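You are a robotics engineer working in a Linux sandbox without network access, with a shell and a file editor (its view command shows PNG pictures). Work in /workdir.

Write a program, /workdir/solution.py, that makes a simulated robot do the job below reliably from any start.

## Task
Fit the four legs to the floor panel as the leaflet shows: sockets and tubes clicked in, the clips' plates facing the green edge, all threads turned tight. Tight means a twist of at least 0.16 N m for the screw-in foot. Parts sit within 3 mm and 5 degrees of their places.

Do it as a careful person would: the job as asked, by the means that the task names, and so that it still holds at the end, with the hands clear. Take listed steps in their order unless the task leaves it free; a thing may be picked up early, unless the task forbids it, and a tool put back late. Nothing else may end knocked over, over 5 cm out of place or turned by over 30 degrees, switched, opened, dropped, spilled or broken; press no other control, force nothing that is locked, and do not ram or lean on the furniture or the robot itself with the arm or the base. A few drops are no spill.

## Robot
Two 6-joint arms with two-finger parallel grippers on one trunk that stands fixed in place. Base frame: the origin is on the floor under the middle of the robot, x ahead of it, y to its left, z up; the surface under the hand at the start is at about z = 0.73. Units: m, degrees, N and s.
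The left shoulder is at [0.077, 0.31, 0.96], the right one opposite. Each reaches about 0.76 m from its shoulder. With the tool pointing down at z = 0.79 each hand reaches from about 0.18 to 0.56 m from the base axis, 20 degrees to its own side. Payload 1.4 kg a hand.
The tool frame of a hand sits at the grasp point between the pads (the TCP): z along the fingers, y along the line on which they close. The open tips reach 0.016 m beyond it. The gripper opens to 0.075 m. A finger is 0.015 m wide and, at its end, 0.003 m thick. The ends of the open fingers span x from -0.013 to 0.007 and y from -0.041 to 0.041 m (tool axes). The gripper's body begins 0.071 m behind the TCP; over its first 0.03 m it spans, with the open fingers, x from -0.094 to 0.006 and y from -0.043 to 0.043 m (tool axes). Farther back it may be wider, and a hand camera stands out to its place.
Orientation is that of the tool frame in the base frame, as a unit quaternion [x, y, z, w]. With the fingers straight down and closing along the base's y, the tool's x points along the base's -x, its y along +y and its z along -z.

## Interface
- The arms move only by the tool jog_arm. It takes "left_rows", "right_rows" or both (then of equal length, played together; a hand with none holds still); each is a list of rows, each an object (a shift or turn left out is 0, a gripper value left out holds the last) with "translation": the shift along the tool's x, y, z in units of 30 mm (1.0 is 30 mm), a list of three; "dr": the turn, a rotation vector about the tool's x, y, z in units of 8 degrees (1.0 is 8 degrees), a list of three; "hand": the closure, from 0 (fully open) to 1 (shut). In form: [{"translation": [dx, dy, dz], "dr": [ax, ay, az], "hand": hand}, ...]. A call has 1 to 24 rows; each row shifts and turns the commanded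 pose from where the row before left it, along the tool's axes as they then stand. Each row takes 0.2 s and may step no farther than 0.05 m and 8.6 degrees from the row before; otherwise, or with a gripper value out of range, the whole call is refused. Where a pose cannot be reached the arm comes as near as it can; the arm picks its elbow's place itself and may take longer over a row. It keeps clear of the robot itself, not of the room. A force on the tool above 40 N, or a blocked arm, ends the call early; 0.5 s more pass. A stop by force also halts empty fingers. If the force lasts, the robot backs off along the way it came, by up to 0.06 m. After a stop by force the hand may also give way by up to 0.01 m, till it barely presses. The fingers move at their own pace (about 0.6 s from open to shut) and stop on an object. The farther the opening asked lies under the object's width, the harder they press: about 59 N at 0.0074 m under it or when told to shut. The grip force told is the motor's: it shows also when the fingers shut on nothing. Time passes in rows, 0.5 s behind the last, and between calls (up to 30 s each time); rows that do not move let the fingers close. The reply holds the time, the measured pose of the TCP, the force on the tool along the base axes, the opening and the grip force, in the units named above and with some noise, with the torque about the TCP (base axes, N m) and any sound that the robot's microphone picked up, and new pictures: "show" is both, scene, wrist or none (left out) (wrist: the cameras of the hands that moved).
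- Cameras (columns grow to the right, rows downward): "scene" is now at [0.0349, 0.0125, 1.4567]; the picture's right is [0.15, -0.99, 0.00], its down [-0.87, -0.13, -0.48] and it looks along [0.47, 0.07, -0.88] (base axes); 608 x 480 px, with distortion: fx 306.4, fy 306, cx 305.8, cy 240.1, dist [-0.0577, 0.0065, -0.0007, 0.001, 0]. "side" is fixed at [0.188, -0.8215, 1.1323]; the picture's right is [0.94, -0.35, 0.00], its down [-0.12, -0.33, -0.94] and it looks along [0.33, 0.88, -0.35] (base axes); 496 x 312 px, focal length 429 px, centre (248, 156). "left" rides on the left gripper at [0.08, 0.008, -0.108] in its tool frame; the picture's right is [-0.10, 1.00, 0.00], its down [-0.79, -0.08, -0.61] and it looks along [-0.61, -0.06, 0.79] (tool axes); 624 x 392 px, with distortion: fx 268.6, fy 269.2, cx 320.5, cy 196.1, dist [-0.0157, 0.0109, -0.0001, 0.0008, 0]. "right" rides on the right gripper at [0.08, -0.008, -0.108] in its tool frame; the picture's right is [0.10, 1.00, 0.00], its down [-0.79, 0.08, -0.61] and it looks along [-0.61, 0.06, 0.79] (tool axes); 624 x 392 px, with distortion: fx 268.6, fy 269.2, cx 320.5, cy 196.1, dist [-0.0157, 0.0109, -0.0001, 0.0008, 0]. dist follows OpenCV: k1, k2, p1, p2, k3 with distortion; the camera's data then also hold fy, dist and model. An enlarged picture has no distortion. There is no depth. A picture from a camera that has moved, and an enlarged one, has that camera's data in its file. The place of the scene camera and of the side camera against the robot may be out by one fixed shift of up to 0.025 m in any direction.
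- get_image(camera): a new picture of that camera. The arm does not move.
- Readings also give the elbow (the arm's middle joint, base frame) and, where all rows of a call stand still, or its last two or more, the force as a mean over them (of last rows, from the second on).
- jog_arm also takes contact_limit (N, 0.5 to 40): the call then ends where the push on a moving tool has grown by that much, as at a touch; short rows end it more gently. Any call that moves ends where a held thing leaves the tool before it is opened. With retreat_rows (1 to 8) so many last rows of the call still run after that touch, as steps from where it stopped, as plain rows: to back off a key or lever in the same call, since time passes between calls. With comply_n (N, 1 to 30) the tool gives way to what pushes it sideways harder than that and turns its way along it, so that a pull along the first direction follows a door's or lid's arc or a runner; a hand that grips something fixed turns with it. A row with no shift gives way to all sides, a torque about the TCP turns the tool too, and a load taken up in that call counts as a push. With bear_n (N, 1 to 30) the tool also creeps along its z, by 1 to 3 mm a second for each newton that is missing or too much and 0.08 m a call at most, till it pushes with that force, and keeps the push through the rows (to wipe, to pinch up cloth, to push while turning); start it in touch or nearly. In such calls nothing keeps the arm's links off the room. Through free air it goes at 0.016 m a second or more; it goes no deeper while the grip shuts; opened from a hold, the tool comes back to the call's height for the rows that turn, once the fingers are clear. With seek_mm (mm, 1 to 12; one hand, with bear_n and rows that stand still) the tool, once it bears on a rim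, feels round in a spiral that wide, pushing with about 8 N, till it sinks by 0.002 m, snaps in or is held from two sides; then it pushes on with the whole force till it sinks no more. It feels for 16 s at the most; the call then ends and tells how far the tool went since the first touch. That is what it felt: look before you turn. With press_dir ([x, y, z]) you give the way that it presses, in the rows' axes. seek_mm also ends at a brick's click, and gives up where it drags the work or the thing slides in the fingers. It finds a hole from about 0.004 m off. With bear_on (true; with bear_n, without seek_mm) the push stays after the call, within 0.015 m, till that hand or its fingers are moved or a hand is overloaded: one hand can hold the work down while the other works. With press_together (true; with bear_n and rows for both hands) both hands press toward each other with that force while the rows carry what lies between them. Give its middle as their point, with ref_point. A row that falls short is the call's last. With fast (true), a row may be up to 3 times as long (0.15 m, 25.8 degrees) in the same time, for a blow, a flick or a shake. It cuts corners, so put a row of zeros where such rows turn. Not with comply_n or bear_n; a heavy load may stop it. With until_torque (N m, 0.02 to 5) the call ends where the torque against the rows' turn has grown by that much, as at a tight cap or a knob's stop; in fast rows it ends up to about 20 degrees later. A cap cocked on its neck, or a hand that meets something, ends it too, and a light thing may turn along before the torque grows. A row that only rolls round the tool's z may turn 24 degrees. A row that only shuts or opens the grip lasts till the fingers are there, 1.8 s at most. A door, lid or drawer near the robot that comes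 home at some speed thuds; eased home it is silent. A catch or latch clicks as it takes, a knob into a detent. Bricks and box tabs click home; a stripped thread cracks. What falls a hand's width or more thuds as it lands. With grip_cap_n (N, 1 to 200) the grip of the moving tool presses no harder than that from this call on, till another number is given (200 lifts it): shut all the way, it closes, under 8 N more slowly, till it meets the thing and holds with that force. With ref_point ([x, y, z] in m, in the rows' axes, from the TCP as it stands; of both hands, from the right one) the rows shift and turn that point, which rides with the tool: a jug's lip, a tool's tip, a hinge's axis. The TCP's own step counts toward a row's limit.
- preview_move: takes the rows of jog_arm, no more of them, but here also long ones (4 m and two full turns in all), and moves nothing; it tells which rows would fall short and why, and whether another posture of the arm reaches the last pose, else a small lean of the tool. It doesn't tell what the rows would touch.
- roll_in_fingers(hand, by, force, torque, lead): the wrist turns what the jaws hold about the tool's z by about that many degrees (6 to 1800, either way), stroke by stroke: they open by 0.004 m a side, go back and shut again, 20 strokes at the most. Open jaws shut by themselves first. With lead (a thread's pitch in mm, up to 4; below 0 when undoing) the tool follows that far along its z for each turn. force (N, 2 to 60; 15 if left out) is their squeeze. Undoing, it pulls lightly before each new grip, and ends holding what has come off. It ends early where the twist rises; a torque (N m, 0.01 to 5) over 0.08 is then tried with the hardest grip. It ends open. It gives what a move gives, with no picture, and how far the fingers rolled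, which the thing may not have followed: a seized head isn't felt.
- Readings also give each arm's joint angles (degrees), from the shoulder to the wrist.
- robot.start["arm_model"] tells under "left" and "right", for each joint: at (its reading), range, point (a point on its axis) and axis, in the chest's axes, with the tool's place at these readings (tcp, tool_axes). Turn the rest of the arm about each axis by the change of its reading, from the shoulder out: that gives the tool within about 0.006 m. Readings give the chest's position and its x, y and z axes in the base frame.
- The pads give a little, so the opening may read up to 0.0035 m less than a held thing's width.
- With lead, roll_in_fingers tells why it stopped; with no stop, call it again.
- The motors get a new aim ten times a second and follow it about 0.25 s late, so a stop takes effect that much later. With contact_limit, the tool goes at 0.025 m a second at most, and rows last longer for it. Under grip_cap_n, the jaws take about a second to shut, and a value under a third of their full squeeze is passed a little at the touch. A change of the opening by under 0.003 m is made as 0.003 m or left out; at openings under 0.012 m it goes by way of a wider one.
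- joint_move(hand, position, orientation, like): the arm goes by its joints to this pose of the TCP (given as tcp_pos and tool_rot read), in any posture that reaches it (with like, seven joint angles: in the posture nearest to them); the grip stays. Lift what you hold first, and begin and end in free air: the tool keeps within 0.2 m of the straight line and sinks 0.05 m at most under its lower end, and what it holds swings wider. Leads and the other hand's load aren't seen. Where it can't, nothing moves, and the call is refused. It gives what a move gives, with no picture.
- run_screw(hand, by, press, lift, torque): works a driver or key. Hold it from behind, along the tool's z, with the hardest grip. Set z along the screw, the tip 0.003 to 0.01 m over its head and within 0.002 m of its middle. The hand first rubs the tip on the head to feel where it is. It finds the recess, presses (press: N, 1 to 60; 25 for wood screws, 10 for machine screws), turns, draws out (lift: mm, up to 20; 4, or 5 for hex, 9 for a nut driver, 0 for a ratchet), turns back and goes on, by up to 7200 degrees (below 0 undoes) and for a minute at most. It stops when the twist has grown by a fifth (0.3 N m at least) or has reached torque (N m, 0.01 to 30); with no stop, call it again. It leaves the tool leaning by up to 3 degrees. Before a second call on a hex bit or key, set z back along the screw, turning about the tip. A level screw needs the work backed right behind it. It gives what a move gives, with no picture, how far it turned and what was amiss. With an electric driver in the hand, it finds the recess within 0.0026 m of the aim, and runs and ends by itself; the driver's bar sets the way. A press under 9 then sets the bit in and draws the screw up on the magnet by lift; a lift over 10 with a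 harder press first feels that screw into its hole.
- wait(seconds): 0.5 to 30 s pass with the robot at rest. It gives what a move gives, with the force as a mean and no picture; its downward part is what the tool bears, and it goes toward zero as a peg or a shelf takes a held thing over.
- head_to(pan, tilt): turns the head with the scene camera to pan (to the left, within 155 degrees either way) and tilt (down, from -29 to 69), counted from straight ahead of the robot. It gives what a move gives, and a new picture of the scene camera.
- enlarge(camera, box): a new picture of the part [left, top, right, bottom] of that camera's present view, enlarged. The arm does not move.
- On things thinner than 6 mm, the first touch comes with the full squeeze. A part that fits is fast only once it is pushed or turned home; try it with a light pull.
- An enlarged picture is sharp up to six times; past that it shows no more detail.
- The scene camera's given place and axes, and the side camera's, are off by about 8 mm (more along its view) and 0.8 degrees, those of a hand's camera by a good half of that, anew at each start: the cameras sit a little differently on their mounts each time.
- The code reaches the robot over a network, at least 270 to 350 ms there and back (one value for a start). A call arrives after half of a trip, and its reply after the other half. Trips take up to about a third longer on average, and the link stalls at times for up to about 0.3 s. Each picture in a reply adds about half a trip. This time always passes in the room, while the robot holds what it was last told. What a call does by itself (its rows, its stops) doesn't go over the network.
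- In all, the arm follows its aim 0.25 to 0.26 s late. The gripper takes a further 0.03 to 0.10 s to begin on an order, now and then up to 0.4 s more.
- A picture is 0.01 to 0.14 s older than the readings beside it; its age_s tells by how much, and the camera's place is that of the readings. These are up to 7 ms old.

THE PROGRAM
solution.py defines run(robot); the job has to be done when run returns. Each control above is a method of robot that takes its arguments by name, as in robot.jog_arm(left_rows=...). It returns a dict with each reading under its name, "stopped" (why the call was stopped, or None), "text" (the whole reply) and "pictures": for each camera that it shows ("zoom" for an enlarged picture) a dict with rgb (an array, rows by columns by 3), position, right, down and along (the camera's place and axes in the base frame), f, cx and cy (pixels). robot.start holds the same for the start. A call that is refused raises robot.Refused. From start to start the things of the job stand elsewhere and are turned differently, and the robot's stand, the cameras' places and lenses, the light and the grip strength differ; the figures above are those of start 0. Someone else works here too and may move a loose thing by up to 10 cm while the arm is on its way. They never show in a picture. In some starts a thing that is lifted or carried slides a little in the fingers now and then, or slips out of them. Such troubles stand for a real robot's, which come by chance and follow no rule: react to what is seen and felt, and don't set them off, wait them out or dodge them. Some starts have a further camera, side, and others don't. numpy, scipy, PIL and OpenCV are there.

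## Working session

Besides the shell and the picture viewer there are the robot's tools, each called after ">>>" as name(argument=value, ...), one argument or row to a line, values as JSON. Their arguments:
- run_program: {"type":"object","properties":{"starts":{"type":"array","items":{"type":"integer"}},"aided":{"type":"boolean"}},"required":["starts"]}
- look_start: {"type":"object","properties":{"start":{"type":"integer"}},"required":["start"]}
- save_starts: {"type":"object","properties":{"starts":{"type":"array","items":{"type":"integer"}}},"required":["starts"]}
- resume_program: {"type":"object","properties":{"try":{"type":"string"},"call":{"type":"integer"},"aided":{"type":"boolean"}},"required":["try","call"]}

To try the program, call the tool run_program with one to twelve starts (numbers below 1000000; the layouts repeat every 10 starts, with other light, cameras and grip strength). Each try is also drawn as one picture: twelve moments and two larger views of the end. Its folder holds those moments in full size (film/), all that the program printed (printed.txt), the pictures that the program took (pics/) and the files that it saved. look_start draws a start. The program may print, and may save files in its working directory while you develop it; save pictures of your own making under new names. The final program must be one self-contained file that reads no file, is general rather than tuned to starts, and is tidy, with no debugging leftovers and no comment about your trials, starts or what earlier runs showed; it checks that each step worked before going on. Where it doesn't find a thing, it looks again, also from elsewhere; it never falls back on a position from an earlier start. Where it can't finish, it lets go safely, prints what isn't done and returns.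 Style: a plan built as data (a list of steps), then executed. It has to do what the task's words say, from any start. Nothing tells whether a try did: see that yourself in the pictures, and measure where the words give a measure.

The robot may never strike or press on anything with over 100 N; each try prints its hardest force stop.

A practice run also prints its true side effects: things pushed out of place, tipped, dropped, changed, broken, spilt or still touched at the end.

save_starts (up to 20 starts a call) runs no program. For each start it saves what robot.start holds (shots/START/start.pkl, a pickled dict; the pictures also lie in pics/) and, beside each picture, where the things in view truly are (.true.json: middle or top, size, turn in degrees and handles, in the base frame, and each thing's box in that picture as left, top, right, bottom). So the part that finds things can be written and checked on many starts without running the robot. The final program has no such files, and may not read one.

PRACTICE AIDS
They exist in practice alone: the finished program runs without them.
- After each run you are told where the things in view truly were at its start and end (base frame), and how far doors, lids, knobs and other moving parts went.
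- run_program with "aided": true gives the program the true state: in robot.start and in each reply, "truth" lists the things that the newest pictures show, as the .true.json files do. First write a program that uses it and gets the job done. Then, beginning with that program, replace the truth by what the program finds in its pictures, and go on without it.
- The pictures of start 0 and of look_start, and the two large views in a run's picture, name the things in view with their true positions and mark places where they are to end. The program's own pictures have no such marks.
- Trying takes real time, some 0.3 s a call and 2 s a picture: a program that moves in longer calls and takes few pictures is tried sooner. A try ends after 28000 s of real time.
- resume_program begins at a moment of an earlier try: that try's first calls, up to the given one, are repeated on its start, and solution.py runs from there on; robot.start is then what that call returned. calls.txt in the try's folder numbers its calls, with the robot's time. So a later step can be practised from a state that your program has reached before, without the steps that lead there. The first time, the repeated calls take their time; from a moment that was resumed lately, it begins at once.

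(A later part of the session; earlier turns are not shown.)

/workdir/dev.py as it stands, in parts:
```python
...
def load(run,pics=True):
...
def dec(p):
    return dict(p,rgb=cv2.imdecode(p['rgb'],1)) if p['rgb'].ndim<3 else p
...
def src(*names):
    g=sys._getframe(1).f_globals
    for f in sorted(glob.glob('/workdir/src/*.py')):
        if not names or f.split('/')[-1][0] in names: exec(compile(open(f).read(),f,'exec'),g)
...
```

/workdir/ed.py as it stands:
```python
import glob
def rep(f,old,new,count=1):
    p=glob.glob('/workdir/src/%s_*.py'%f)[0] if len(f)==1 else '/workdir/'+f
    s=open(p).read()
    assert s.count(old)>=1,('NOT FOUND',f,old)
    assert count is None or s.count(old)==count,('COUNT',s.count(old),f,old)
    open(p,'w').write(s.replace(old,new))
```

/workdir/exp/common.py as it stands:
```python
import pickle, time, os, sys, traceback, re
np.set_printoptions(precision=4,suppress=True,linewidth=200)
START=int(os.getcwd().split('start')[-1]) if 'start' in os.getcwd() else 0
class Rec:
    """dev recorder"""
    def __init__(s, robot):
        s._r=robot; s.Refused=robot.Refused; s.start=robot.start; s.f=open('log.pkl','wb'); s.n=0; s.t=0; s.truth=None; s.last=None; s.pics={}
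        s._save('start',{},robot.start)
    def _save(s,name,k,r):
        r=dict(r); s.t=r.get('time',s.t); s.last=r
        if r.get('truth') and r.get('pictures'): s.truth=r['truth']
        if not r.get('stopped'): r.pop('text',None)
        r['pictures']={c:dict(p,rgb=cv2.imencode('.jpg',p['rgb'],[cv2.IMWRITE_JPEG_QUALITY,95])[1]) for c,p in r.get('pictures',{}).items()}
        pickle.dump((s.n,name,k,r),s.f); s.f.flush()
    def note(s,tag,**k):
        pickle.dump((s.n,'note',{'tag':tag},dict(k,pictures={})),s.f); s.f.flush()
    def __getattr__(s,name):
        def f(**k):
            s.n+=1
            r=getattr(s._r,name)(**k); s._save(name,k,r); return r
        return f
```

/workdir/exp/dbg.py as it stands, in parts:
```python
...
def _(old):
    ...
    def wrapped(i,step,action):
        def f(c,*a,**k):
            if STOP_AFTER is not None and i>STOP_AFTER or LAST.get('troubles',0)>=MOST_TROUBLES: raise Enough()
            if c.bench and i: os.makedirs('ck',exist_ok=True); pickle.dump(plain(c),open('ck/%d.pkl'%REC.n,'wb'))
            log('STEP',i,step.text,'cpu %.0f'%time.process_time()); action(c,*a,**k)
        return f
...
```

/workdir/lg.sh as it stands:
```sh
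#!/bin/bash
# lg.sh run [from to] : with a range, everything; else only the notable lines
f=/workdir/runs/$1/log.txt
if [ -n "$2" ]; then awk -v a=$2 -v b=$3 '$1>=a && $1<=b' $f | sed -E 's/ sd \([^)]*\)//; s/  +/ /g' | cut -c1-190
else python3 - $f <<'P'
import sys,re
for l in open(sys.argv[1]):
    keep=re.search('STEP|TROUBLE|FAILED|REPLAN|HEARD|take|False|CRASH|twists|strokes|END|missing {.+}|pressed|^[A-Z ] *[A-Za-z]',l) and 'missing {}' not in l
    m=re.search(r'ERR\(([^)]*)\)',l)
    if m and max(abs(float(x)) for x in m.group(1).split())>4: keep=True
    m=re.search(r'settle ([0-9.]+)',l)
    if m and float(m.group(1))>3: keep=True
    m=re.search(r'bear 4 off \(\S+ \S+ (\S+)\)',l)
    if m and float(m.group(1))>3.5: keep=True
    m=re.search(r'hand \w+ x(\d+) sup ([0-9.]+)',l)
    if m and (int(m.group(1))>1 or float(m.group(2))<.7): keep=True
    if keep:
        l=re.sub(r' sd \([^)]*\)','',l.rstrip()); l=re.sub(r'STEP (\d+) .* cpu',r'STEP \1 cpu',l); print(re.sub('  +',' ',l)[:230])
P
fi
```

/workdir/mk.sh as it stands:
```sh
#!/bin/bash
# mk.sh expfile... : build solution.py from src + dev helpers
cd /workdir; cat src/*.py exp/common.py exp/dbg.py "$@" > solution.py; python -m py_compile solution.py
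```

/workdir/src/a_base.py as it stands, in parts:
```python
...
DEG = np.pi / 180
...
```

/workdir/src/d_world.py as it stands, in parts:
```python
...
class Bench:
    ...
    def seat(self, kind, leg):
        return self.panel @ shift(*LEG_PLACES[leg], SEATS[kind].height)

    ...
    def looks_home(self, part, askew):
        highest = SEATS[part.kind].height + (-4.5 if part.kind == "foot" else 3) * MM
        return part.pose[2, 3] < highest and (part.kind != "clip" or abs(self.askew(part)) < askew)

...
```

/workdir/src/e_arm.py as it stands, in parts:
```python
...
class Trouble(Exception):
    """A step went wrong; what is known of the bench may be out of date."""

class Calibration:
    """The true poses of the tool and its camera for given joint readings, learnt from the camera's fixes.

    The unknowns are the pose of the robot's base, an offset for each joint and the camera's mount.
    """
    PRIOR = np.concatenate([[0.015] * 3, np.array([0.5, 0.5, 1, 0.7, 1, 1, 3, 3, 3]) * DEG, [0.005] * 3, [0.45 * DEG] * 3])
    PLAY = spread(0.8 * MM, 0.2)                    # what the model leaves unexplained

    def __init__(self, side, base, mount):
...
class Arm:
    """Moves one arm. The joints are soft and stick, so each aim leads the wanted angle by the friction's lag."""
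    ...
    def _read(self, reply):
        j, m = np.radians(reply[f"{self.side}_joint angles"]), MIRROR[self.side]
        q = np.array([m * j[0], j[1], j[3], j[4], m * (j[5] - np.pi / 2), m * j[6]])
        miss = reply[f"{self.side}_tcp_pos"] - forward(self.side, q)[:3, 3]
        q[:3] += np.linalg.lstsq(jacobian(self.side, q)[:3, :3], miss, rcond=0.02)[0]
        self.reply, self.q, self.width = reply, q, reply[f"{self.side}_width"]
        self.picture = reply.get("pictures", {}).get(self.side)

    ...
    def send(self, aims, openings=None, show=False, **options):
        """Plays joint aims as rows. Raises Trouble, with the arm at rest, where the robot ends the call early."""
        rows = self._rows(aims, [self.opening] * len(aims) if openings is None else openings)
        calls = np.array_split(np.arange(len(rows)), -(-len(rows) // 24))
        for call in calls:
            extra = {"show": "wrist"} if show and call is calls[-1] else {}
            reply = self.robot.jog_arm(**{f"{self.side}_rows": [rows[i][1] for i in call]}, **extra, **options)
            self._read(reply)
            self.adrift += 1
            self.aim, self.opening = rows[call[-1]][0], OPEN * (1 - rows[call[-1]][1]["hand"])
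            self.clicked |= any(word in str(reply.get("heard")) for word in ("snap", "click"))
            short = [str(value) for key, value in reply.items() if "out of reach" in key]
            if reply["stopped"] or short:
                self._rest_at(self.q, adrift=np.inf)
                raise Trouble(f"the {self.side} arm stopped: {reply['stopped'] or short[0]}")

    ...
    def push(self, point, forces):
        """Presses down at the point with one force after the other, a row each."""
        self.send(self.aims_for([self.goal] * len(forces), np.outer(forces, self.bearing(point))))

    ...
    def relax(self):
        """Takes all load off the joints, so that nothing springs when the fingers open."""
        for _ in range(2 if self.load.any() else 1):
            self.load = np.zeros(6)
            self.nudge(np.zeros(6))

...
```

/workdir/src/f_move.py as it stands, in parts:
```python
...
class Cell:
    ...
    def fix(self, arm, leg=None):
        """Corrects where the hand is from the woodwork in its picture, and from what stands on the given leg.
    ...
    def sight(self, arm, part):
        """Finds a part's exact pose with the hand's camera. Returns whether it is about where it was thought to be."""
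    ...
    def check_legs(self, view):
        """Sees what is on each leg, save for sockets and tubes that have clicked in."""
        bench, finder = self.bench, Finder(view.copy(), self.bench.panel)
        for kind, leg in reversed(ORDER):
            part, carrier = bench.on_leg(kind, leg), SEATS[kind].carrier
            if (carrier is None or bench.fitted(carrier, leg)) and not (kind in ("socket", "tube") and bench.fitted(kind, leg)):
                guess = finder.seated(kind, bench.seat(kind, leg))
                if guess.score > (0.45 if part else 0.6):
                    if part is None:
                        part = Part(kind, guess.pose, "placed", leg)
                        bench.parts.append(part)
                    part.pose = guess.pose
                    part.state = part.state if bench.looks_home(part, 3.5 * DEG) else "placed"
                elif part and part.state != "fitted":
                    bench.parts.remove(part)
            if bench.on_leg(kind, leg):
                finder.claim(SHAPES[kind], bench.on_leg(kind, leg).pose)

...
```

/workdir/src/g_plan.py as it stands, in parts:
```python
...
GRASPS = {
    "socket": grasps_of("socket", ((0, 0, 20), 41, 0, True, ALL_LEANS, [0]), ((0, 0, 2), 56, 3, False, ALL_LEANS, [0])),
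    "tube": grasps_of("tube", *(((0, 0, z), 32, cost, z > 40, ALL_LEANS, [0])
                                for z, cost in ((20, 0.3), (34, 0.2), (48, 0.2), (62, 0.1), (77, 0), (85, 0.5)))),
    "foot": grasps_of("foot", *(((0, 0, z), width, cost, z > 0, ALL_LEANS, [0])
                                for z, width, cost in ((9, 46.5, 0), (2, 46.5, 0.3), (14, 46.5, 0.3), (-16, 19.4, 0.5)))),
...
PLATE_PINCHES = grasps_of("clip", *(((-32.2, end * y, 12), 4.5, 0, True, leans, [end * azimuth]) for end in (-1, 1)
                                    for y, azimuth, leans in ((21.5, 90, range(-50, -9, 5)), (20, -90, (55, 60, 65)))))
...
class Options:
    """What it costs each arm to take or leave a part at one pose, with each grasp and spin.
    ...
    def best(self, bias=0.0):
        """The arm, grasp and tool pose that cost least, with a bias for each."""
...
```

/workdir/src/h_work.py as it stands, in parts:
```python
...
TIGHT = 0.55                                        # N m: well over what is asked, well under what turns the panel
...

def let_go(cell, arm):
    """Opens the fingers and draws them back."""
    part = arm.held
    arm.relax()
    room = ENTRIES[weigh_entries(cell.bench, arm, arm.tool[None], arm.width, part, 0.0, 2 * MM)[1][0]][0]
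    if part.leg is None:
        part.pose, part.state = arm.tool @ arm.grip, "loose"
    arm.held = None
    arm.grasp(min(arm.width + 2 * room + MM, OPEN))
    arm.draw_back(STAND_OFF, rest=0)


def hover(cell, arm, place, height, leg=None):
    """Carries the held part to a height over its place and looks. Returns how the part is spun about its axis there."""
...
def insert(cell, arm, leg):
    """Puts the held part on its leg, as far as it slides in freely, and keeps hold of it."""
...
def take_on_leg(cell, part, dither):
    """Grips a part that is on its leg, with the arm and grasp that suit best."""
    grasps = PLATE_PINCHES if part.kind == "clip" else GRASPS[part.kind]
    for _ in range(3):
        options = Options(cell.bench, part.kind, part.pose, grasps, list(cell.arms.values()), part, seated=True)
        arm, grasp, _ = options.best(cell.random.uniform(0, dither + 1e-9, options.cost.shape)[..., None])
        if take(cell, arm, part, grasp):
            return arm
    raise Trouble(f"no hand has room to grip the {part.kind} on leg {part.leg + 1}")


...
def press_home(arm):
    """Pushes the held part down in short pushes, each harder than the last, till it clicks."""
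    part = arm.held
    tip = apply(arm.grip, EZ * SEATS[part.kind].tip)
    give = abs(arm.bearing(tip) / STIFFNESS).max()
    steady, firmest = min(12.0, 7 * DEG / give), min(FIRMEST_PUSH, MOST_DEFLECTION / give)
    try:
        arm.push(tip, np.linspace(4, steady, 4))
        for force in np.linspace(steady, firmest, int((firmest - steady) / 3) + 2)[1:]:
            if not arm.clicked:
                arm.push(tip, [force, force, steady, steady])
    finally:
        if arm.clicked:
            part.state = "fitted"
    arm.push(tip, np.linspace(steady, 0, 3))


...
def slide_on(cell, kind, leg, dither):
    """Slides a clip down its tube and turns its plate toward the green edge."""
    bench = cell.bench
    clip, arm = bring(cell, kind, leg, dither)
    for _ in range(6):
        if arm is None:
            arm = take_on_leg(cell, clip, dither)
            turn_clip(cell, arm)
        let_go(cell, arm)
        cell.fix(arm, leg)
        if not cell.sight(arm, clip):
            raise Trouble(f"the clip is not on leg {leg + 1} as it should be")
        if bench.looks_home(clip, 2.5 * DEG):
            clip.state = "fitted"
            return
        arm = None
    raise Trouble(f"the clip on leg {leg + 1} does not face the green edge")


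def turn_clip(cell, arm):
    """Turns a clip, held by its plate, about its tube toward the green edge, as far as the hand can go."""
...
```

```bash
cd /workdir && export OMP_NUM_THREADS=1 OPENBLAS_NUM_THREADS=1; cat > t3.py <<'EOF'
from ed import rep
rep('h', '''    grasps = PLATE_PINCHES if part.kind == "clip" else GRASPS[part.kind]
    for _ in range(3):
        options = Options(cell.bench, part.kind, part.pose, grasps, list(cell.arms.values()), part, seated=True)
        arm, grasp, _ = options.best(cell.random.uniform(0, dither + 1e-9, options.cost.shape)[..., None])
''', '''    bench, grasps = cell.bench, PLATE_PINCHES if part.kind == "clip" else GRASPS[part.kind]
    for _ in range(3):
        now, home = (Options(bench, part.kind, place, grasps, list(cell.arms.values()), part, seated=True)
                     for place in (part.pose, bench.seat(part.kind, part.leg)))
        arm, grasp, _ = now.best((cell.random.uniform(0, dither, now.cost.shape) + 8 * np.isinf(home.cost))[..., None])
''')
rep('h', '"""Grips a part that is on its leg, with the arm and grasp that suit best."""', '"""Grips a part that is on its leg, with the arm and grasp that suit best for bringing it home."""')
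rep('e', '''class Calibration:''', '''class Blocked(Trouble):
    """An arm has given up pushing."""


class Calibration:''')
rep('e', '''                raise Trouble(f"the {self.side} arm stopped: {reply['stopped'] or short[0]}")''',
'''                why = reply["stopped"] or short[0]
                raise (Blocked if "blocked" in why else Trouble)(f"the {self.side} arm stopped: {why}")''')
rep('h', '''            if not arm.clicked:
                arm.push(tip, [force, force, steady, steady])
''', '''            if not arm.clicked:
                with contextlib.suppress(Blocked):
                    arm.push(tip, [force, force, steady, steady])
''')
rep('h', "    arm.push(tip, np.linspace(steady, 0, 3))", "    arm.push(tip, np.linspace(steady * arm.load.any(), 0, 3))")
EOF
python t3.py; cat > t2.py <<'EOF'
from dev import *
src('a','b','c','d','e')
L=load('020_start12',False)
A=Arm.__new__(Arm); A.side='right'
for n,nm,k,r in L:
    if nm in('note','start'): continue
    if 545<=n<=558 or 160<=n<=166 or 418<=n<=428:
        A._read(r); print(n,nm,len(k.get('right_rows',[])),(A.q/DEG).round(1),r['right_width'],r['right_wrist_force'],r['stopped'],r.get('heard',''),[v for kk,v in r.items() if 'reach' in kk])
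EOF
python t2.py; grep "^ 554" runs/020_start12/log.txt | cut -c1-900
```

```text
160 jog_arm 4 [37.6 62.4 64.2  7.6 58.7 36.8] 0.0305 [-3.3, -1.7, 14.7] None  []
161 jog_arm 4 [37.6 62.4 64.3  7.5 58.7 36.8] 0.0305 [-0.1, 0.8, 13.1] None  []
162 jog_arm 4 [37.6 62.4 64.4  7.3 58.7 36.7] 0.0305 [-2.5, -1.2, 14.7] None  []
163 jog_arm 6 [37.6 62.5 64.2  7.4 58.8 36.7] 0.0305 [-1.8, 0.4, 15.0] None  []
164 jog_arm 6 [37.6 62.6 64.   7.7 58.8 36.8] 0.0305 [-3.8, -1.8, 14.8] None  []
165 jog_arm 8 [37.6 62.2 64.5  7.  58.8 36.9] 0.0307 [1.4, 1.4, 1.5] stopped in row 6 (right hand): the arm was blocked; the commanded pose is now the measured one snap []
166 jog_arm 3 [37.6 62.1 64.5  6.9 59.1 36.8] 0.0307 [-2.3, -1.9, 0.7] None  []
418 jog_arm 4 [24.6 42.9 74.2 18.2 -2.5 -2.5] 0.062 [-7.5, -2.7, -0.4] None  []
419 jog_arm 3 [24.6 42.9 74.  18.3 -2.3 -2.5] 0.062 [-2.2, -0.5, -0.9] None  []
420 jog_arm 6 [24.8 49.3 67.3 18.7 -1.8 -2.1] 0.062 [-8.5, -3.4, 0.1] None  []
421 jog_arm 3 [24.7 49.5 66.9 18.8 -1.9 -2.1] 0.047 [-7.8, -3.2, 0.0] None  []
422 jog_arm 6 [29.6 54.8 55.7 30.4 21.3 23.6] 0.047 [-9.4, -6.7, 0.2] None  []
423 jog_arm 3 [29.5 54.7 55.7 30.4 21.3 23.5] 0.061 [-1.3, -1.0, -0.1] None  []
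424 jog_arm 11 [ 19.6  54.6  56.6  29.3 -26.1 -28.6] 0.061 [-10.1, -2.4, -0.3] None  []
425 jog_arm 3 [ 19.6  54.8  56.1  29.8 -26.5 -29. ] 0.047 [-10.8, -2.3, 0.0] None  []
426 jog_arm 12 [29.6 54.6 56.3 30.1 21.2 23.4] 0.047 [-8.9, -5.8, -0.1] None  []
427 jog_arm 3 [29.5 54.5 56.2 30.1 21.2 23.3] 0.061 [-1.9, -0.6, 0.0] None  []
428 jog_arm 11 [ 19.5  54.9  56.1  29.7 -26.  -28.6] 0.061 [-9.8, -2.3, -0.9] None  []
545 jog_arm 3 [23.6 49.2 69.1 17.4 -7.1 -7.6] 0.0456 [6.9, 3.5, -1.2] None  []
546 jog_arm 3 [24.1 48.8 69.9 16.5 -4.9 -5.1] 0.0456 [7.7, 3.5, -0.6] None  []
547 jog_arm 3 [24.7 48.8 70.  16.5 -2.2 -2.6] 0.0456 [4.2, 1.2, -2.7] None  []
548 jog_arm 3 [25.3 48.9 70.  16.6  0.3 -0.1] 0.0456 [-8.6, -4.7, 0.5] None  []
549 jog_arm 3 [25.9 49.2 69.2 17.4  2.8  2.2] 0.0456 [-9.5, -6.1, 0.6] None  []
550 jog_arm 3 [26.3 49.4 68.8 17.8  4.8  4.3] 0.0456 [-9.2, -5.0, -0.5] None  []
551 jog_arm 3 [26.8 49.8 68.1 18.6  7.2  6.7] 0.0456 [-8.6, -4.3, -0.2] None  []
552 jog_arm 3 [27.4 50.3 67.  19.7  9.8  9.3] 0.0456 [-7.0, -4.7, -0.4] None  []
553 jog_arm 3 [27.8 50.9 65.7 21.2 11.7 11.3] 0.0456 [-9.4, -6.2, 0.0] None  []
554 jog_arm 3 [27.7 50.8 65.6 21.2 11.5 11. ] 0.0608 [-0.1, 0.5, 0.1] None  ["row 1 (row 1: the arm can't take that pose from this posture; short by 0.0 m and 4.0 degrees)"]
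555 jog_arm 3 [27.6 50.8 65.7 20.6 11.5 11. ] 0.0608 [1.6, 1.0, 0.3] None  []
556 jog_arm 10 [28.8 41.  76.6 19.7 12.6 12.2] 0.0608 [7.0, 4.3, -0.3] None  []
557 jog_arm 16 [-11.9  26.2  74.4  48.6   7.8   7.3] 0.0608 [7.5, -1.2, 2.4] None  []
558 jog_arm 16 [-80.5   2.2  98.7  69.4  -0.1  -0.2] 0.0608 [-0.2, -4.1, 2.0] None  []
 554 1078   twists 29:11 89:16 92:0 149:10 209:12 269:14 329:19 332:19 335:19 338:13 389:15 392:12 449:23 452:18 455:12 509:21 512:15 515:9 569:12 629:16 632:10 689:15 692:7 749:27 752:20 755:26 758:19 761:13 809:30 812:16 815:14 869:28 872:16 875:21 878:18 881:18 884:14 929:26 932:13 965:16 968:26 971:20 974:18 977:15 980:13 989:15 992:19 995:31 998:28 1001:27 1004:26 1007:16 1010:17 1013:17 1016:20 1019:14 1029:16 1032:16 1035:18 1038:20 1041:19 1044:27 1047:29 1049:18 1052:20 1055:11 1065:23 1068:17 1071:16 1074:28 1077:33 1080:29 1083:28 1086:31 1089:46 1092:49 1095:46 1098:63
 554 1078 TROUBLE Trouble("the right arm stopped: row 1 (row 1: the arm can't take that pose from this posture; short by 0.0 m and 4.0 degrees)") send < grasp < screw_in < f < execute
```

```bash
cd /workdir && cat > t3.py <<'EOF'
from ed import rep
rep('h', '''            twist, stopped_at = TIGHT / 2, foot.turned
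''', '''            twist, stopped_at = TIGHT / 2, foot.turned
            arm.relax()
''')
EOF
python t3.py; cat > exp/opt.py <<'EOF'
MOST_TROUBLES=3
RESUME={7:('018_start7',797),12:('020_start12',942)}[START]
EOF
./mk.sh exp/opt.py
```

```text
(no output)
```

>>> resume_program(
  try="020_start12",
  call=942,
  aided=true,
)

```text
start 12: the program ran to its end; ended at 1964 s after 27 calls; force stops 0; side effects: none; picture: runs/021_start12/film.png
truly, at the start (base frame, m): plinth clip middle [0.636, 0.397, 0.748], turned -3.0 degrees; plinth clip middle [0.707, 0.329, 0.748], turned -3.0 degrees; leg socket middle [0.499, 0.461, 0.758], turned 10.0 degrees; leg tube middle [0.359, 0.122, 0.755], turned 16.0 degrees; screw-in foot middle [0.344, -0.122, 0.758], turned -130.0 degrees; leg socket middle [0.426, 0.249, 0.758], turned -1.0 degrees; leg tube middle [0.661, -0.291, 0.755], turned 2.0 degrees; screw-in foot middle [0.494, -0.411, 0.749], turned 35.0 degrees; leg socket middle [0.345, 0.416, 0.757], turned -127.0 degrees; leg tube middle [0.381, -0.301, 0.755], turned 94.0 degrees; screw-in foot middle [0.617, -0.356, 0.762], turned -72.0 degrees; leg socket middle [0.528, 0.252, 0.758], turned 107.0 degrees; leg tube middle [0.397, -0.349, 0.755], turned 88.0 degrees; screw-in foot middle [0.53, -0.172, 0.76], turned 162.0 degrees; leg kit board middle [0.525, 0.06, 0.747], turned -90.0 degrees; unit floor panel middle [0.526, 0.06, 0.748], turned -90.0 degrees
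truly, at the end (base frame, m): plinth clip middle [0.453, -0.039, 0.792], turned -91.0 degrees; plinth clip middle [0.453, 0.161, 0.792], turned -90.0 degrees; leg socket middle [0.459, -0.04, 0.765], turned -65.0 degrees; leg tube middle [0.61, 0.159, 0.809], turned -128.0 degrees; screw-in foot middle [0.61, 0.159, 0.854], turned -87.0 degrees; leg socket middle [0.609, -0.041, 0.765], turned -18.0 degrees; leg tube middle [0.46, 0.16, 0.809], turned 117.0 degrees; screw-in foot middle [0.459, -0.04, 0.854], turned 79.0 degrees; leg socket middle [0.46, 0.16, 0.765], turned -162.0 degrees; leg tube middle [0.609, -0.041, 0.809], turned 140.0 degrees; screw-in foot middle [0.609, -0.041, 0.854], turned -37.0 degrees; leg socket middle [0.61, 0.159, 0.765], turned 155.0 degrees; leg tube middle [0.459, -0.04, 0.809], turned 150.0 degrees; screw-in foot middle [0.46, 0.16, 0.854], turned -34.0 degrees
truly, parts that move: way bar (green end pushed in: it drives in; red: o slides from -5 (shut) to 5 (open) mm: 5 at the start, 5 to 5 on the way, 5 at the end
All four legs are fitted.
calls 969 time 1960 cpu 6
```

```bash
cd /workdir && ls runs | tail -2 && ./lg.sh 021_start12 0 5000 | cut -c1-200 | head -70
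```

```text
020_start13
021_start12
 942 1920 STEP 10 slide a clip onto leg 3, its plate toward the green edge cpu 2
 942 1920 take clip (-73.6 -98.8 792.6) t1 right h12 lean 60
 944 1929 fix r OK x1 0.58/154 0.80/74 surprise (0.5 -0.6 1.9|-0.2 0.3 -0.4) panel (-1.0 -0.1) -0.6
 945 1929 sight clip True x1 sup 0.94/77 o0.91 c0.92 slide 0.0 moved (-0.0 -0.4 0.1|-0.1 -0.2 1.5) ERR(-1.8 0.1 0.6) tilt 0.4/0 yaw -11.0/-13.0
 951 1940 shut w 0.0029 off (-0.9 -1.1 -0.3|0.2 -0.1 -0.3)
 956 1948 fix r OK x1 0.72/109 0.87/69 surprise (-2.0 1.3 -1.4|0.3 -0.3 0.2) panel (-1.1 -0.4) -0.5
 957 1948 sight clip True x1 sup 0.95/77 o0.93 c0.92 slide 0.0 moved (0.3 -0.4 0.8|-0.1 0.3 2.1) ERR(-2.2 -1.1 0.9) tilt 0.3/0 yaw 1.6/-1.0
 957 1948 STEP 16 park the hands and inspect the work cpu 3
 969 1960 head 0 58 0.89/610 0.86/100 panel (-1.1 -0.2) -0.4
 969 1960 seated foot (-65.4 100.3) 0.87 (-0.9 0.2 -8.1|0.3 -0.9 0.0)
 969 1960 seated foot (-66.8 -99.7) 0.85 (-0.3 0.1 -8.9|-0.3 -1.0 0.0)
 969 1960 seated foot (84.6 99.2) 0.84 (-0.5 0.1 -7.7|0.1 -0.9 -0.0)
 969 1960 seated foot (83.2 -100.8) 0.83 (-0.6 0.0 -7.5|-0.1 -1.0 -0.0)
 969 1960 seated clip (-65.4 100.3) 0.94 (-0.1 0.8 -0.9|0.2 0.5 1.2)
 969 1960 seated clip (-66.8 -99.7) 0.95 (0.4 0.9 0.4|0.2 0.7 -0.4)
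 969 1960 found 
 969 1960 missing {}
 969 1960 END cpu 6
```

```bash
cd /workdir && export OMP_NUM_THREADS=1 OPENBLAS_NUM_THREADS=1; cat > t3.py <<'EOF'
from ed import rep
s=open('src/h_work.py').read()
i=s.index('    for _ in range(6):\n        if arm is None:'); j=s.index('    raise Trouble(f"the clip on leg {leg + 1} does not face')
s=s[:i]+'''    if arm:
        let_go(cell, arm)
        cell.fix(arm, leg)
        if not cell.sight(arm, clip):
            raise Trouble(f"the clip is not on leg {leg + 1} as it should be")
    for _ in range(4):
        if bench.looks_home(clip, 2.5 * DEG):
            clip.state = "fitted"
            return
        arm = take_on_leg(cell, clip, dither)
        turn_clip(cell, arm)
        let_go(cell, arm)
'''+s[j:]
open('src/h_work.py','w').write(s)
rep('f','bench.looks_home(part, 3.5 * DEG)','bench.looks_home(part, 3 * DEG)')
rep('exp/dbg.py',"'cpu %.0f'%time.process_time()); action(c,*a,**k)","'cpu %.0f'%time.process_time(),'rss %d'%(resource.getrusage(0).ru_maxrss/1e3)); action(c,*a,**k)")
rep('exp/common.py',"import pickle,","import resource, pickle,")
EOF
python t3.py; free -m; nproc; cat /sys/fs/cgroup/memory.max 2>/dev/null; df -h /workdir | tail -1; du -sh runs; /usr/bin/time -v python det.py 2 2>&1 | grep -E "Maximum res|Elapsed|^2"; /usr/bin/time -v python pl.py 2 2>&1 | grep -E "Maximum res|Elapsed|^2"; sed -n '/^def search_board/,$p' src/c_vision.py
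```

```text
               total        used        free      shared  buff/cache   available
Mem:            3984         330        3678          13         198        3654
Swap:              0           0           0
1
/dev/vda        252G  3.0G   79G   4% /
1.3G	runs
def search_board(view):
    """The board's pose in the frame of the view's camera pose, from the pattern of blue and wood."""
    cell = 5 * MM
    xs, ys = np.arange(0.05, 1.0, cell), np.arange(-0.9, 0.9, cell)
    grid = np.stack(np.broadcast_arrays(xs[:, None], ys, BOARD_TOP), -1)
    flat = sample(view.warmth(), view.project(grid))
    local = np.stack(np.broadcast_arrays(np.arange(-0.2, 0.22, cell)[:, None], np.arange(-0.49, 0.49, cell), 0.0), -1)
    best = (-1.0, None)
    for yaw in np.arange(-24, 25, 2) * DEG:
        pattern = (ground(local @ rot(EZ * yaw)) != BOARD_TOP).astype(np.float32)
        _, score, _, (column, row) = cv2.minMaxLoc(cv2.matchTemplate(flat, pattern, cv2.TM_CCOEFF_NORMED))
        if score > best[0]:
            best = (score, pose(rot(EZ * yaw), np.array([xs[row], ys[column], 0]) - local[0, 0]))
    return best[1] if best[0] > 0.4 else None


def shown_ground(view, panel, border):
    """Points on and round the board that the view shows, and which of them are on the blue."""
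    points = corners(np.arange(-0.185, 0.21, 0.011), np.arange(-0.48, 0.49, 0.011), [0])
    points[:, 2] = ground(points, panel)
    points = points[view.shows(view.project(points), border)]
    return points, points[:, 2] == BOARD_TOP


def search_camera(view, panel, pivot, metres, degrees):
    """Turns and shifts the view's camera about the pivot till the pattern of blue and wood is met."""
    points, blue = shown_ground(view, panel, 25)
    if min(blue.sum(), (~blue).sum()) < 20:
        return
    wanted = unit(blue.mean() - blue)
    random = np.random.default_rng(0)
    best, width = np.zeros(6), np.array([metres] * 3 + [degrees * DEG] * 3)
    for blur in (10, 7, 5, 3, 2):
        warmth = view.warmth(blur)
        steps = best + np.concatenate([np.zeros((1, 6)), random.normal(size=(150, 6))]) * width
        moved = (points - pivot) @ np.swapaxes(rot(steps[:, 3:]), 1, 2) + (pivot + steps[:, None, :3])
        seen = sample(warmth, view.project(moved))
        score = unit(seen - seen.mean(1, keepdims=True)) @ wanted
        best, width = steps[np.argsort(-score)[:5]].mean(0), width * 0.6
    view.camera = inverse(turned_about(np.eye(4), pivot, best)) @ view.camera


def search_panel(view):
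    """The panel's rough pose: where its edges have wood within and none without."""
    tries = corners(np.arange(-0.11, 0.111, 0.006), np.arange(-0.11, 0.111, 0.006), np.arange(-30, 31, 3) * DEG)
    rim = corners((-0.115, 0.135), np.linspace(-0.13, 0.13, 9), [PANEL_TOP])
    sides = corners(np.linspace(-0.1, 0.12, 8), (-0.15, 0.15), [PANEL_TOP])
    outward = np.concatenate([np.sign(rim) * EX, np.sign(sides) * EY]) * 0.009
    poses, warmth = pose(rot(tries[:, 2:] * EZ), tries * [1, 1, 0]), view.warmth(4)
    within, without = (sample(warmth, view.project(apply(poses, np.concatenate([rim, sides]) + way * outward))) for way in (-1, 1))
    return poses[(within - without).sum(1).argmax()]


# --------------------------------------------------------------------------------------
# Finding the loose parts
# --------------------------------------------------------------------------------------

def tilted(*tilts):
    """Axes of a round part for each (tilt from upright in degrees, number of directions)."""
    return [tool_axes(k * 2 * np.pi / count, np.pi - tilt * DEG) for tilt, count in tilts for k in range(count)]


def spun(tip, count):
    return [rot(EZ * k * 2 * np.pi / count) @ rot(tip * DEG) for k in range(count)]


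RESTING = {                                         # the ways in which a part lies on a flat top
    "socket": tilted((0, 1), (26, 16), (109, 18), (180, 1)),
    "tube": tilted((0, 1), (90, 40), (180, 1)),
    "foot": tilted((0, 1), (63, 18), (180, 1)),
    "clip": spun(EX * 0, 30) + spun(EY * -90, 16) + spun(EX * 90, 16),
}
LEANING = {                                         # and further ones against something
    "socket": tilted((13, 8), (45, 14), (80, 14)),
    "tube": tilted((20, 8), (45, 12), (78, 30), (102, 30)),
    "foot": tilted((18, 8), (35, 12), (50, 14), (90, 14), (160, 8)),
    "clip": spun(EY * 90, 12),
}


def stitched(overview, pictures, focal=1400.0):
    """One view made of enlarged pictures, each as bright as its part of the overview."""
    tiles = [View(picture, overview.camera) for picture in pictures]
    spans = np.array([(-tile.centre / tile.focal, (tile.size - tile.centre) / tile.focal) for tile in tiles])
    centre, size = -spans.min((0, 1)) * focal, np.ceil(np.ptp(spans, axis=(0, 1)) * focal).astype(int).tolist()
    view = View({"rgb": np.zeros((size[1], size[0], 3)), "f": focal, "cx": centre[0], "cy": centre[1]}, overview.camera)
    view.hidden[:] = 1
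    for tile in tiles:
        rays = tile.ray(corners(*(np.linspace(0.1, 0.9, 20) * n for n in tile.size), [0])[:, :2]) + tile.eye
        gain = np.median((sample(overview.rgb, overview.project(rays)[None]) + 5) / (sample(tile.rgb, tile.project(rays)[None]) + 5))
        scale = focal / tile.focal
        onto = np.column_stack([np.diag(scale), centre - scale * tile.centre])
        cv2.warpAffine(tile.rgb * np.float32(gain), onto, size, view.rgb, cv2.INTER_LINEAR, cv2.BORDER_TRANSPARENT)
        cv2.warpAffine(tile.hidden, onto, size, view.hidden, cv2.INTER_NEAREST, cv2.BORDER_TRANSPARENT)
    return view


def rested(shape, T, eye, panel):
    """Pose T, slid along the line of sight till the part rests on the woodwork."""
    middle = apply(T, shape.middle)
    slides = (np.arange(TABLE_TOP + 0.005, PANEL_TOP + 0.075, 0.7 * MM) - middle[2])[:, None] * (eye - middle) / (eye - middle)[2]
    points = apply(T, shape.points) + slides[:, None]
    clear = (points[..., 2] - ground(points, panel, 2 * MM, holes=True)).min(1) > -0.4 * MM
    return shift(*slides[clear.argmax()]) @ T


@dataclass
class Guess:
    kind: str
    pose: np.ndarray
    resting: bool
    cover: float = 1.3
    score: float = 0.0


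def grain_of(view):
    """How the picture's edges run at each pixel: a vector at twice their angle, of length 1 for a clear edge."""
    light = np.log(cv2.GaussianBlur(view.rgb.mean(2), (0, 0), 0.9) + 15)
    dx, dy = (cv2.Sobel(light, cv2.CV_32F, *order, scale=1 / 8) for order in ((1, 0), (0, 1)))
    grain = np.dstack([dy * dy - dx * dx, -2 * dx * dy]) / (dx * dx + dy * dy + 0.025 ** 2)[..., None]
    return cv2.GaussianBlur(grain, (0, 0), 0.8)


class Finder:
    """Finds parts in a view by their colour, which is neither the board's blue nor wood, and by their outline."""
    CELL = 1.6 * MM

    def __init__(self, view, panel):
        self.view, self.panel, self.grain = view, panel, grain_of(view)
        self.small = small = view.shrunk(min(1.0, norm(view.eye - view.on_level(view.size / 2, BOARD_TOP)) / view.focal[0] / self.CELL))
        points, blue = shown_ground(small, panel, 2)
        warmth, light = small.warmth(0.6), small.rgb.mean(2)
        cold, warm, bright = (np.median(sample(image, small.project(points[chosen])[None])) if chosen.any() else np.nan
                              for image, chosen in ((warmth, blue), (warmth, ~blue), (light, blue)))
        self.light = light / bright
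        tone = (warmth - cold) / (warm - cold)
        coloured = np.clip(np.minimum((tone - 0.11) / 0.06, (0.72 - tone) / 0.1), -1, 1)
        dark = np.clip((0.30 - self.light) / 0.08, -1, 1)
        self.zone = self._mask([corners((TABLE[0] + 0.003, 0.232), (TABLE[2] + 0.004, TABLE[3] - 0.004), [TABLE_TOP])])
        plain = self.zone & ~self._mask([apply(panel, mark) for mark in PANEL_MARKS], 1)
        self.likeness = np.where(plain, np.maximum(coloured, np.where(tone < 1.0, dark, -1)), np.maximum(dark, 0))
        for T, blocks, holes in ((np.eye(4), RACKS, RACK_HOLES), (panel, [PANEL], PANEL_HOLES)):
            bores = self._mask([apply(T, circle(r + 2 * MM, z) + [x, y, 0]) for x, y, z, r in holes])
            for block in blocks:
                x0, x1, y0, y1, z = block + np.array([3, -3, 3, -3, 0]) * MM
                top = self._mask([apply(T, corners((x0, x1), (y0, y1), [z]))]) & plain & ~bores & (small.hidden == 0)
                if top.sum() > 100:
                    shade, tint = (image[top] / np.percentile(image[top], 65) for image in (light, tone))
                    self.likeness[top] = np.maximum(self.likeness[top], np.clip(np.maximum(0.58 - shade, 0.78 - tint) / 0.07, -1, 1))
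        self.likeness = np.nan_to_num(self.likeness * (small.hidden == 0)).astype(np.float32)
        self.tried = np.zeros_like(self.zone)

    def _mask(self, pieces, margin=0):
        return self.small.paint(np.zeros_like(self.small.hidden), pieces, margin) > 0

    def score(self, shape, found):
        """How well a fit explains the picture: about 1 for a part in full view."""
        inside = self._mask([apply(found.pose, piece) for piece in shape.pieces])
        filled = self.likeness[inside].sum() / (abs(self.likeness[inside]).sum() + 0.15 * inside.sum() + 1)
        shade = np.percentile(self.light[inside], 75) if inside.any() else 0
        wrong_shade = np.clip((shade - 1.0) / 0.3 if shape.dark else (1.0 - shade) / 0.3, 0, 1)
        return 0.45 * found.edges.share(OUTLINE) + 0.3 * found.edges.share(CREASE, STRIPE) + 0.3 * filled - 0.3 * wrong_shade

    def claim(self, shape, T):
        """Takes a part that is accounted for out of the search."""
        pieces = [apply(T, piece) for piece in shape.pieces]
        self.likeness[self._mask(pieces)] = 0
        self.tried |= self._mask(pieces, 1)
        self.view.hide(pieces, 1)

    def _cover(self, kind, seed):
        """For each way of lying, the pose whose silhouette best covers the patch round the seed, and how well."""
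        shape, small = SHAPES[kind], self.small
        place = small.on_level(seed, BOARD_TOP + 0.02)
        half = int(shape.radius * 1.25 * small.focal[0] / ((place - small.eye) @ small.camera[:3, 2])) + 3
        window = cv2.getRectSubPix(self.likeness, (4 * half + 1,) * 2, tuple(map(float, seed)))
        stamp_view = small.cropped(seed - half, 2 * half + 1)
        for number, axes in enumerate(RESTING[kind] + LEANING[kind]):
            T = pose(axes, place - axes @ shape.middle)
            stamp = stamp_view.paint(np.zeros_like(stamp_view.hidden), [apply(T, piece) for piece in shape.pieces])
            ring = cv2.dilate(stamp, np.ones((5, 5), np.uint8)) - stamp
            match = cv2.matchTemplate(window, np.float32(stamp / stamp.sum() - 0.6 * ring / ring.sum()), cv2.TM_CCORR)
            _, best, _, at = cv2.minMaxLoc(match, stamp[::-1, ::-1].copy())
            T = pose(axes, small.on_level(seed + at - half, place[2]) - axes @ shape.middle)
            yield Guess(kind, T, number < len(RESTING[kind]), best)

    def _align(self, guess):
        """Slides a guess to where the picture's edges run most like its own."""
        shape, view = SHAPES[guess.kind], self.view
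        points, tangents, _ = shape.edges(apply(inverse(guess.pose), view.eye))
        pixels, ahead = (view.project(apply(guess.pose, p)) for p in (points, points + 1e-4 * tangents))
        direction = 2 * np.arctan2(*(ahead - pixels).T[::-1])
        offsets = corners(range(-8, 9), range(-8, 9), [0])[:, :2] * max(1, view.focal[0] / self.small.focal[0] / 2.7)
        grain = sample(self.grain, pixels + offsets[:, None])
        response = (grain[..., 0] @ np.cos(direction) + grain[..., 1] @ np.sin(direction)) / (len(points) + 10)
        middle = apply(guess.pose, shape.middle)
        guess.pose = shift(*view.on_level(view.project(middle) + offsets[response.argmax()], middle[2]) - middle) @ guess.pose
        guess.score = guess.cover + 1.5 * response.max()
        return guess

    def refine(self, guess, reaches=(2, 1.5)):
        shape, T = SHAPES[guess.kind], guess.pose
        tilt = 1.0 if guess.resting else 6.0
        for lateral, stage in ((0.003, reaches), (0.002, (1.2, 1.0))):
            found = fit(shape, self.view, rested(shape, T, self.view.eye, self.panel),
                        spread([lateral, lateral, 0.0007], [tilt, tilt, 10]), np.array(stage) * MM)
            T = found.pose
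        return Guess(guess.kind, T, guess.resting, guess.cover,
                     self.score(shape, found) + 0.15 * (guess.cover - 1.3) + 0.04 * guess.resting)

    def seated(self, kind, seat):
        """How well, and just where, a part of this kind shows at its seat on a leg."""
        shape = MOUNTED[kind]
        starts = {"clip": [seat @ pose(R) for R in spun(EX * 0, 24)],
                  "foot": [shift(0, 0, -down * MM) @ seat for down in (0, 3, 6, 9)]}.get(kind, [seat])
        fits = [fit(shape, self.view, T, spread([0.7 * MM, 0.7 * MM, 1.5 * MM], [1, 1, 6]), np.array([3, 2, 1.2, 1]) * MM) for T in starts]
        return max((Guess(kind, found.pose, True, score=self.score(shape, found)) for found in fits), key=lambda g: g.score)

    def _explain(self, seed):
        """The part that best explains the patch round the seed."""
        guesses = sorted((g for kind in SHAPES for g in self._cover(kind, seed)), key=lambda g: -g.cover)
        guesses = [g for i, g in enumerate(guesses) if g.cover > max(0.55, guesses[0].cover - 0.4) and (i < 30 or g.resting)]
        guesses = sorted(map(self._align, guesses[:70]), key=lambda g: -g.score)
        guesses = [g for g in guesses[:7] if g.score > guesses[0].score - 0.25]
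        best = max(map(self.refine, guesses), key=lambda g: g.score, default=None)
        if best is None:
            return None
        freed = [self.refine(Guess(best.kind, best.pose, False, best.cover), reaches) for reaches in ((2, 1.5), (4, 3, 2))]
        best = max(best, *freed, key=lambda g: g.score)
        if best.kind == "tube":
            best = max(best, self.refine(Guess("tube", best.pose @ END_FOR_END, best.resting, best.cover)), key=lambda g: g.score)
        return best

    def search(self, hints=()):
        """Returns a guess for each part that shows and has not been claimed. The hints are tried first."""
        parts = []
        for hint in hints:
            found = max((self.refine(hint, reaches) for reaches in ((2, 1.5), (5, 3, 2))), key=lambda g: g.score)
            if found.score > 0.7:
                parts.append(found)
                self.claim(SHAPES[found.kind], found.pose)
        for _ in range(40):
            depth = cv2.distanceTransform(np.uint8((self.likeness > 0.3) & self.zone & ~self.tried), cv2.DIST_L2, 3)
            _, thickness, _, seed = cv2.minMaxLoc(depth)
            if thickness < 3.2:
                break
            best = self._explain(np.array(seed))
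            if best and best.score > 0.55 and apply(best.pose, SHAPES[best.kind].middle)[0] > TABLE[0] + 0.005:
                parts.append(best)
                self.claim(SHAPES[best.kind], best.pose)
            self.tried |= cv2.circle(np.zeros_like(self.small.hidden), seed, int(1.5 * thickness) + 4, 1, -1) > 0
        return parts
```

```bash
cd /workdir && export OMP_NUM_THREADS=1 OPENBLAS_NUM_THREADS=1; cat > t4.py <<'EOF'
import sys,runpy,resource,time
sys.argv=sys.argv[1:]
t=time.time(); runpy.run_path(sys.argv[0],run_name='__main__'); print('rss',resource.getrusage(0).ru_maxrss/1e3,'t',time.time()-t)
EOF
python t4.py det.py 2 | tail -2; python t4.py pl.py 2 | tail -2;  python t4.py pl.py "" | tail -1; python - <<'EOF'
import sys; sys.path.insert(0,'/workdir')
from dev import *
import resource
L=load('021_start12',False)
for n,nm,k,r in L:
    if nm=='enlarge': print(dec(r['pictures']['zoom'])['rgb'].shape,end=' ')
EOF
```

```text
2 14 12.6s sup 0.75 0.99 [0.  0.1] s0.92 f0.89 f0.85 t0.90 t0.73 s0.87 s0.85 t0.77 s0.85 f0.80 t0.76 c0.82 c0.85 f0.82
rss 217.836 t 13.229454517364502
2 (True, 16) 4s
rss 139.356 t 4.719892740249634
rss 110.152 t 0.6804478168487549
(388, 624, 3) (388, 624, 3) (480, 608, 3) (480, 608, 3) (480, 608, 3) (480, 608, 3) (480, 608, 3) (480, 608, 3) (480, 608, 3) (480, 608, 3) 
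```

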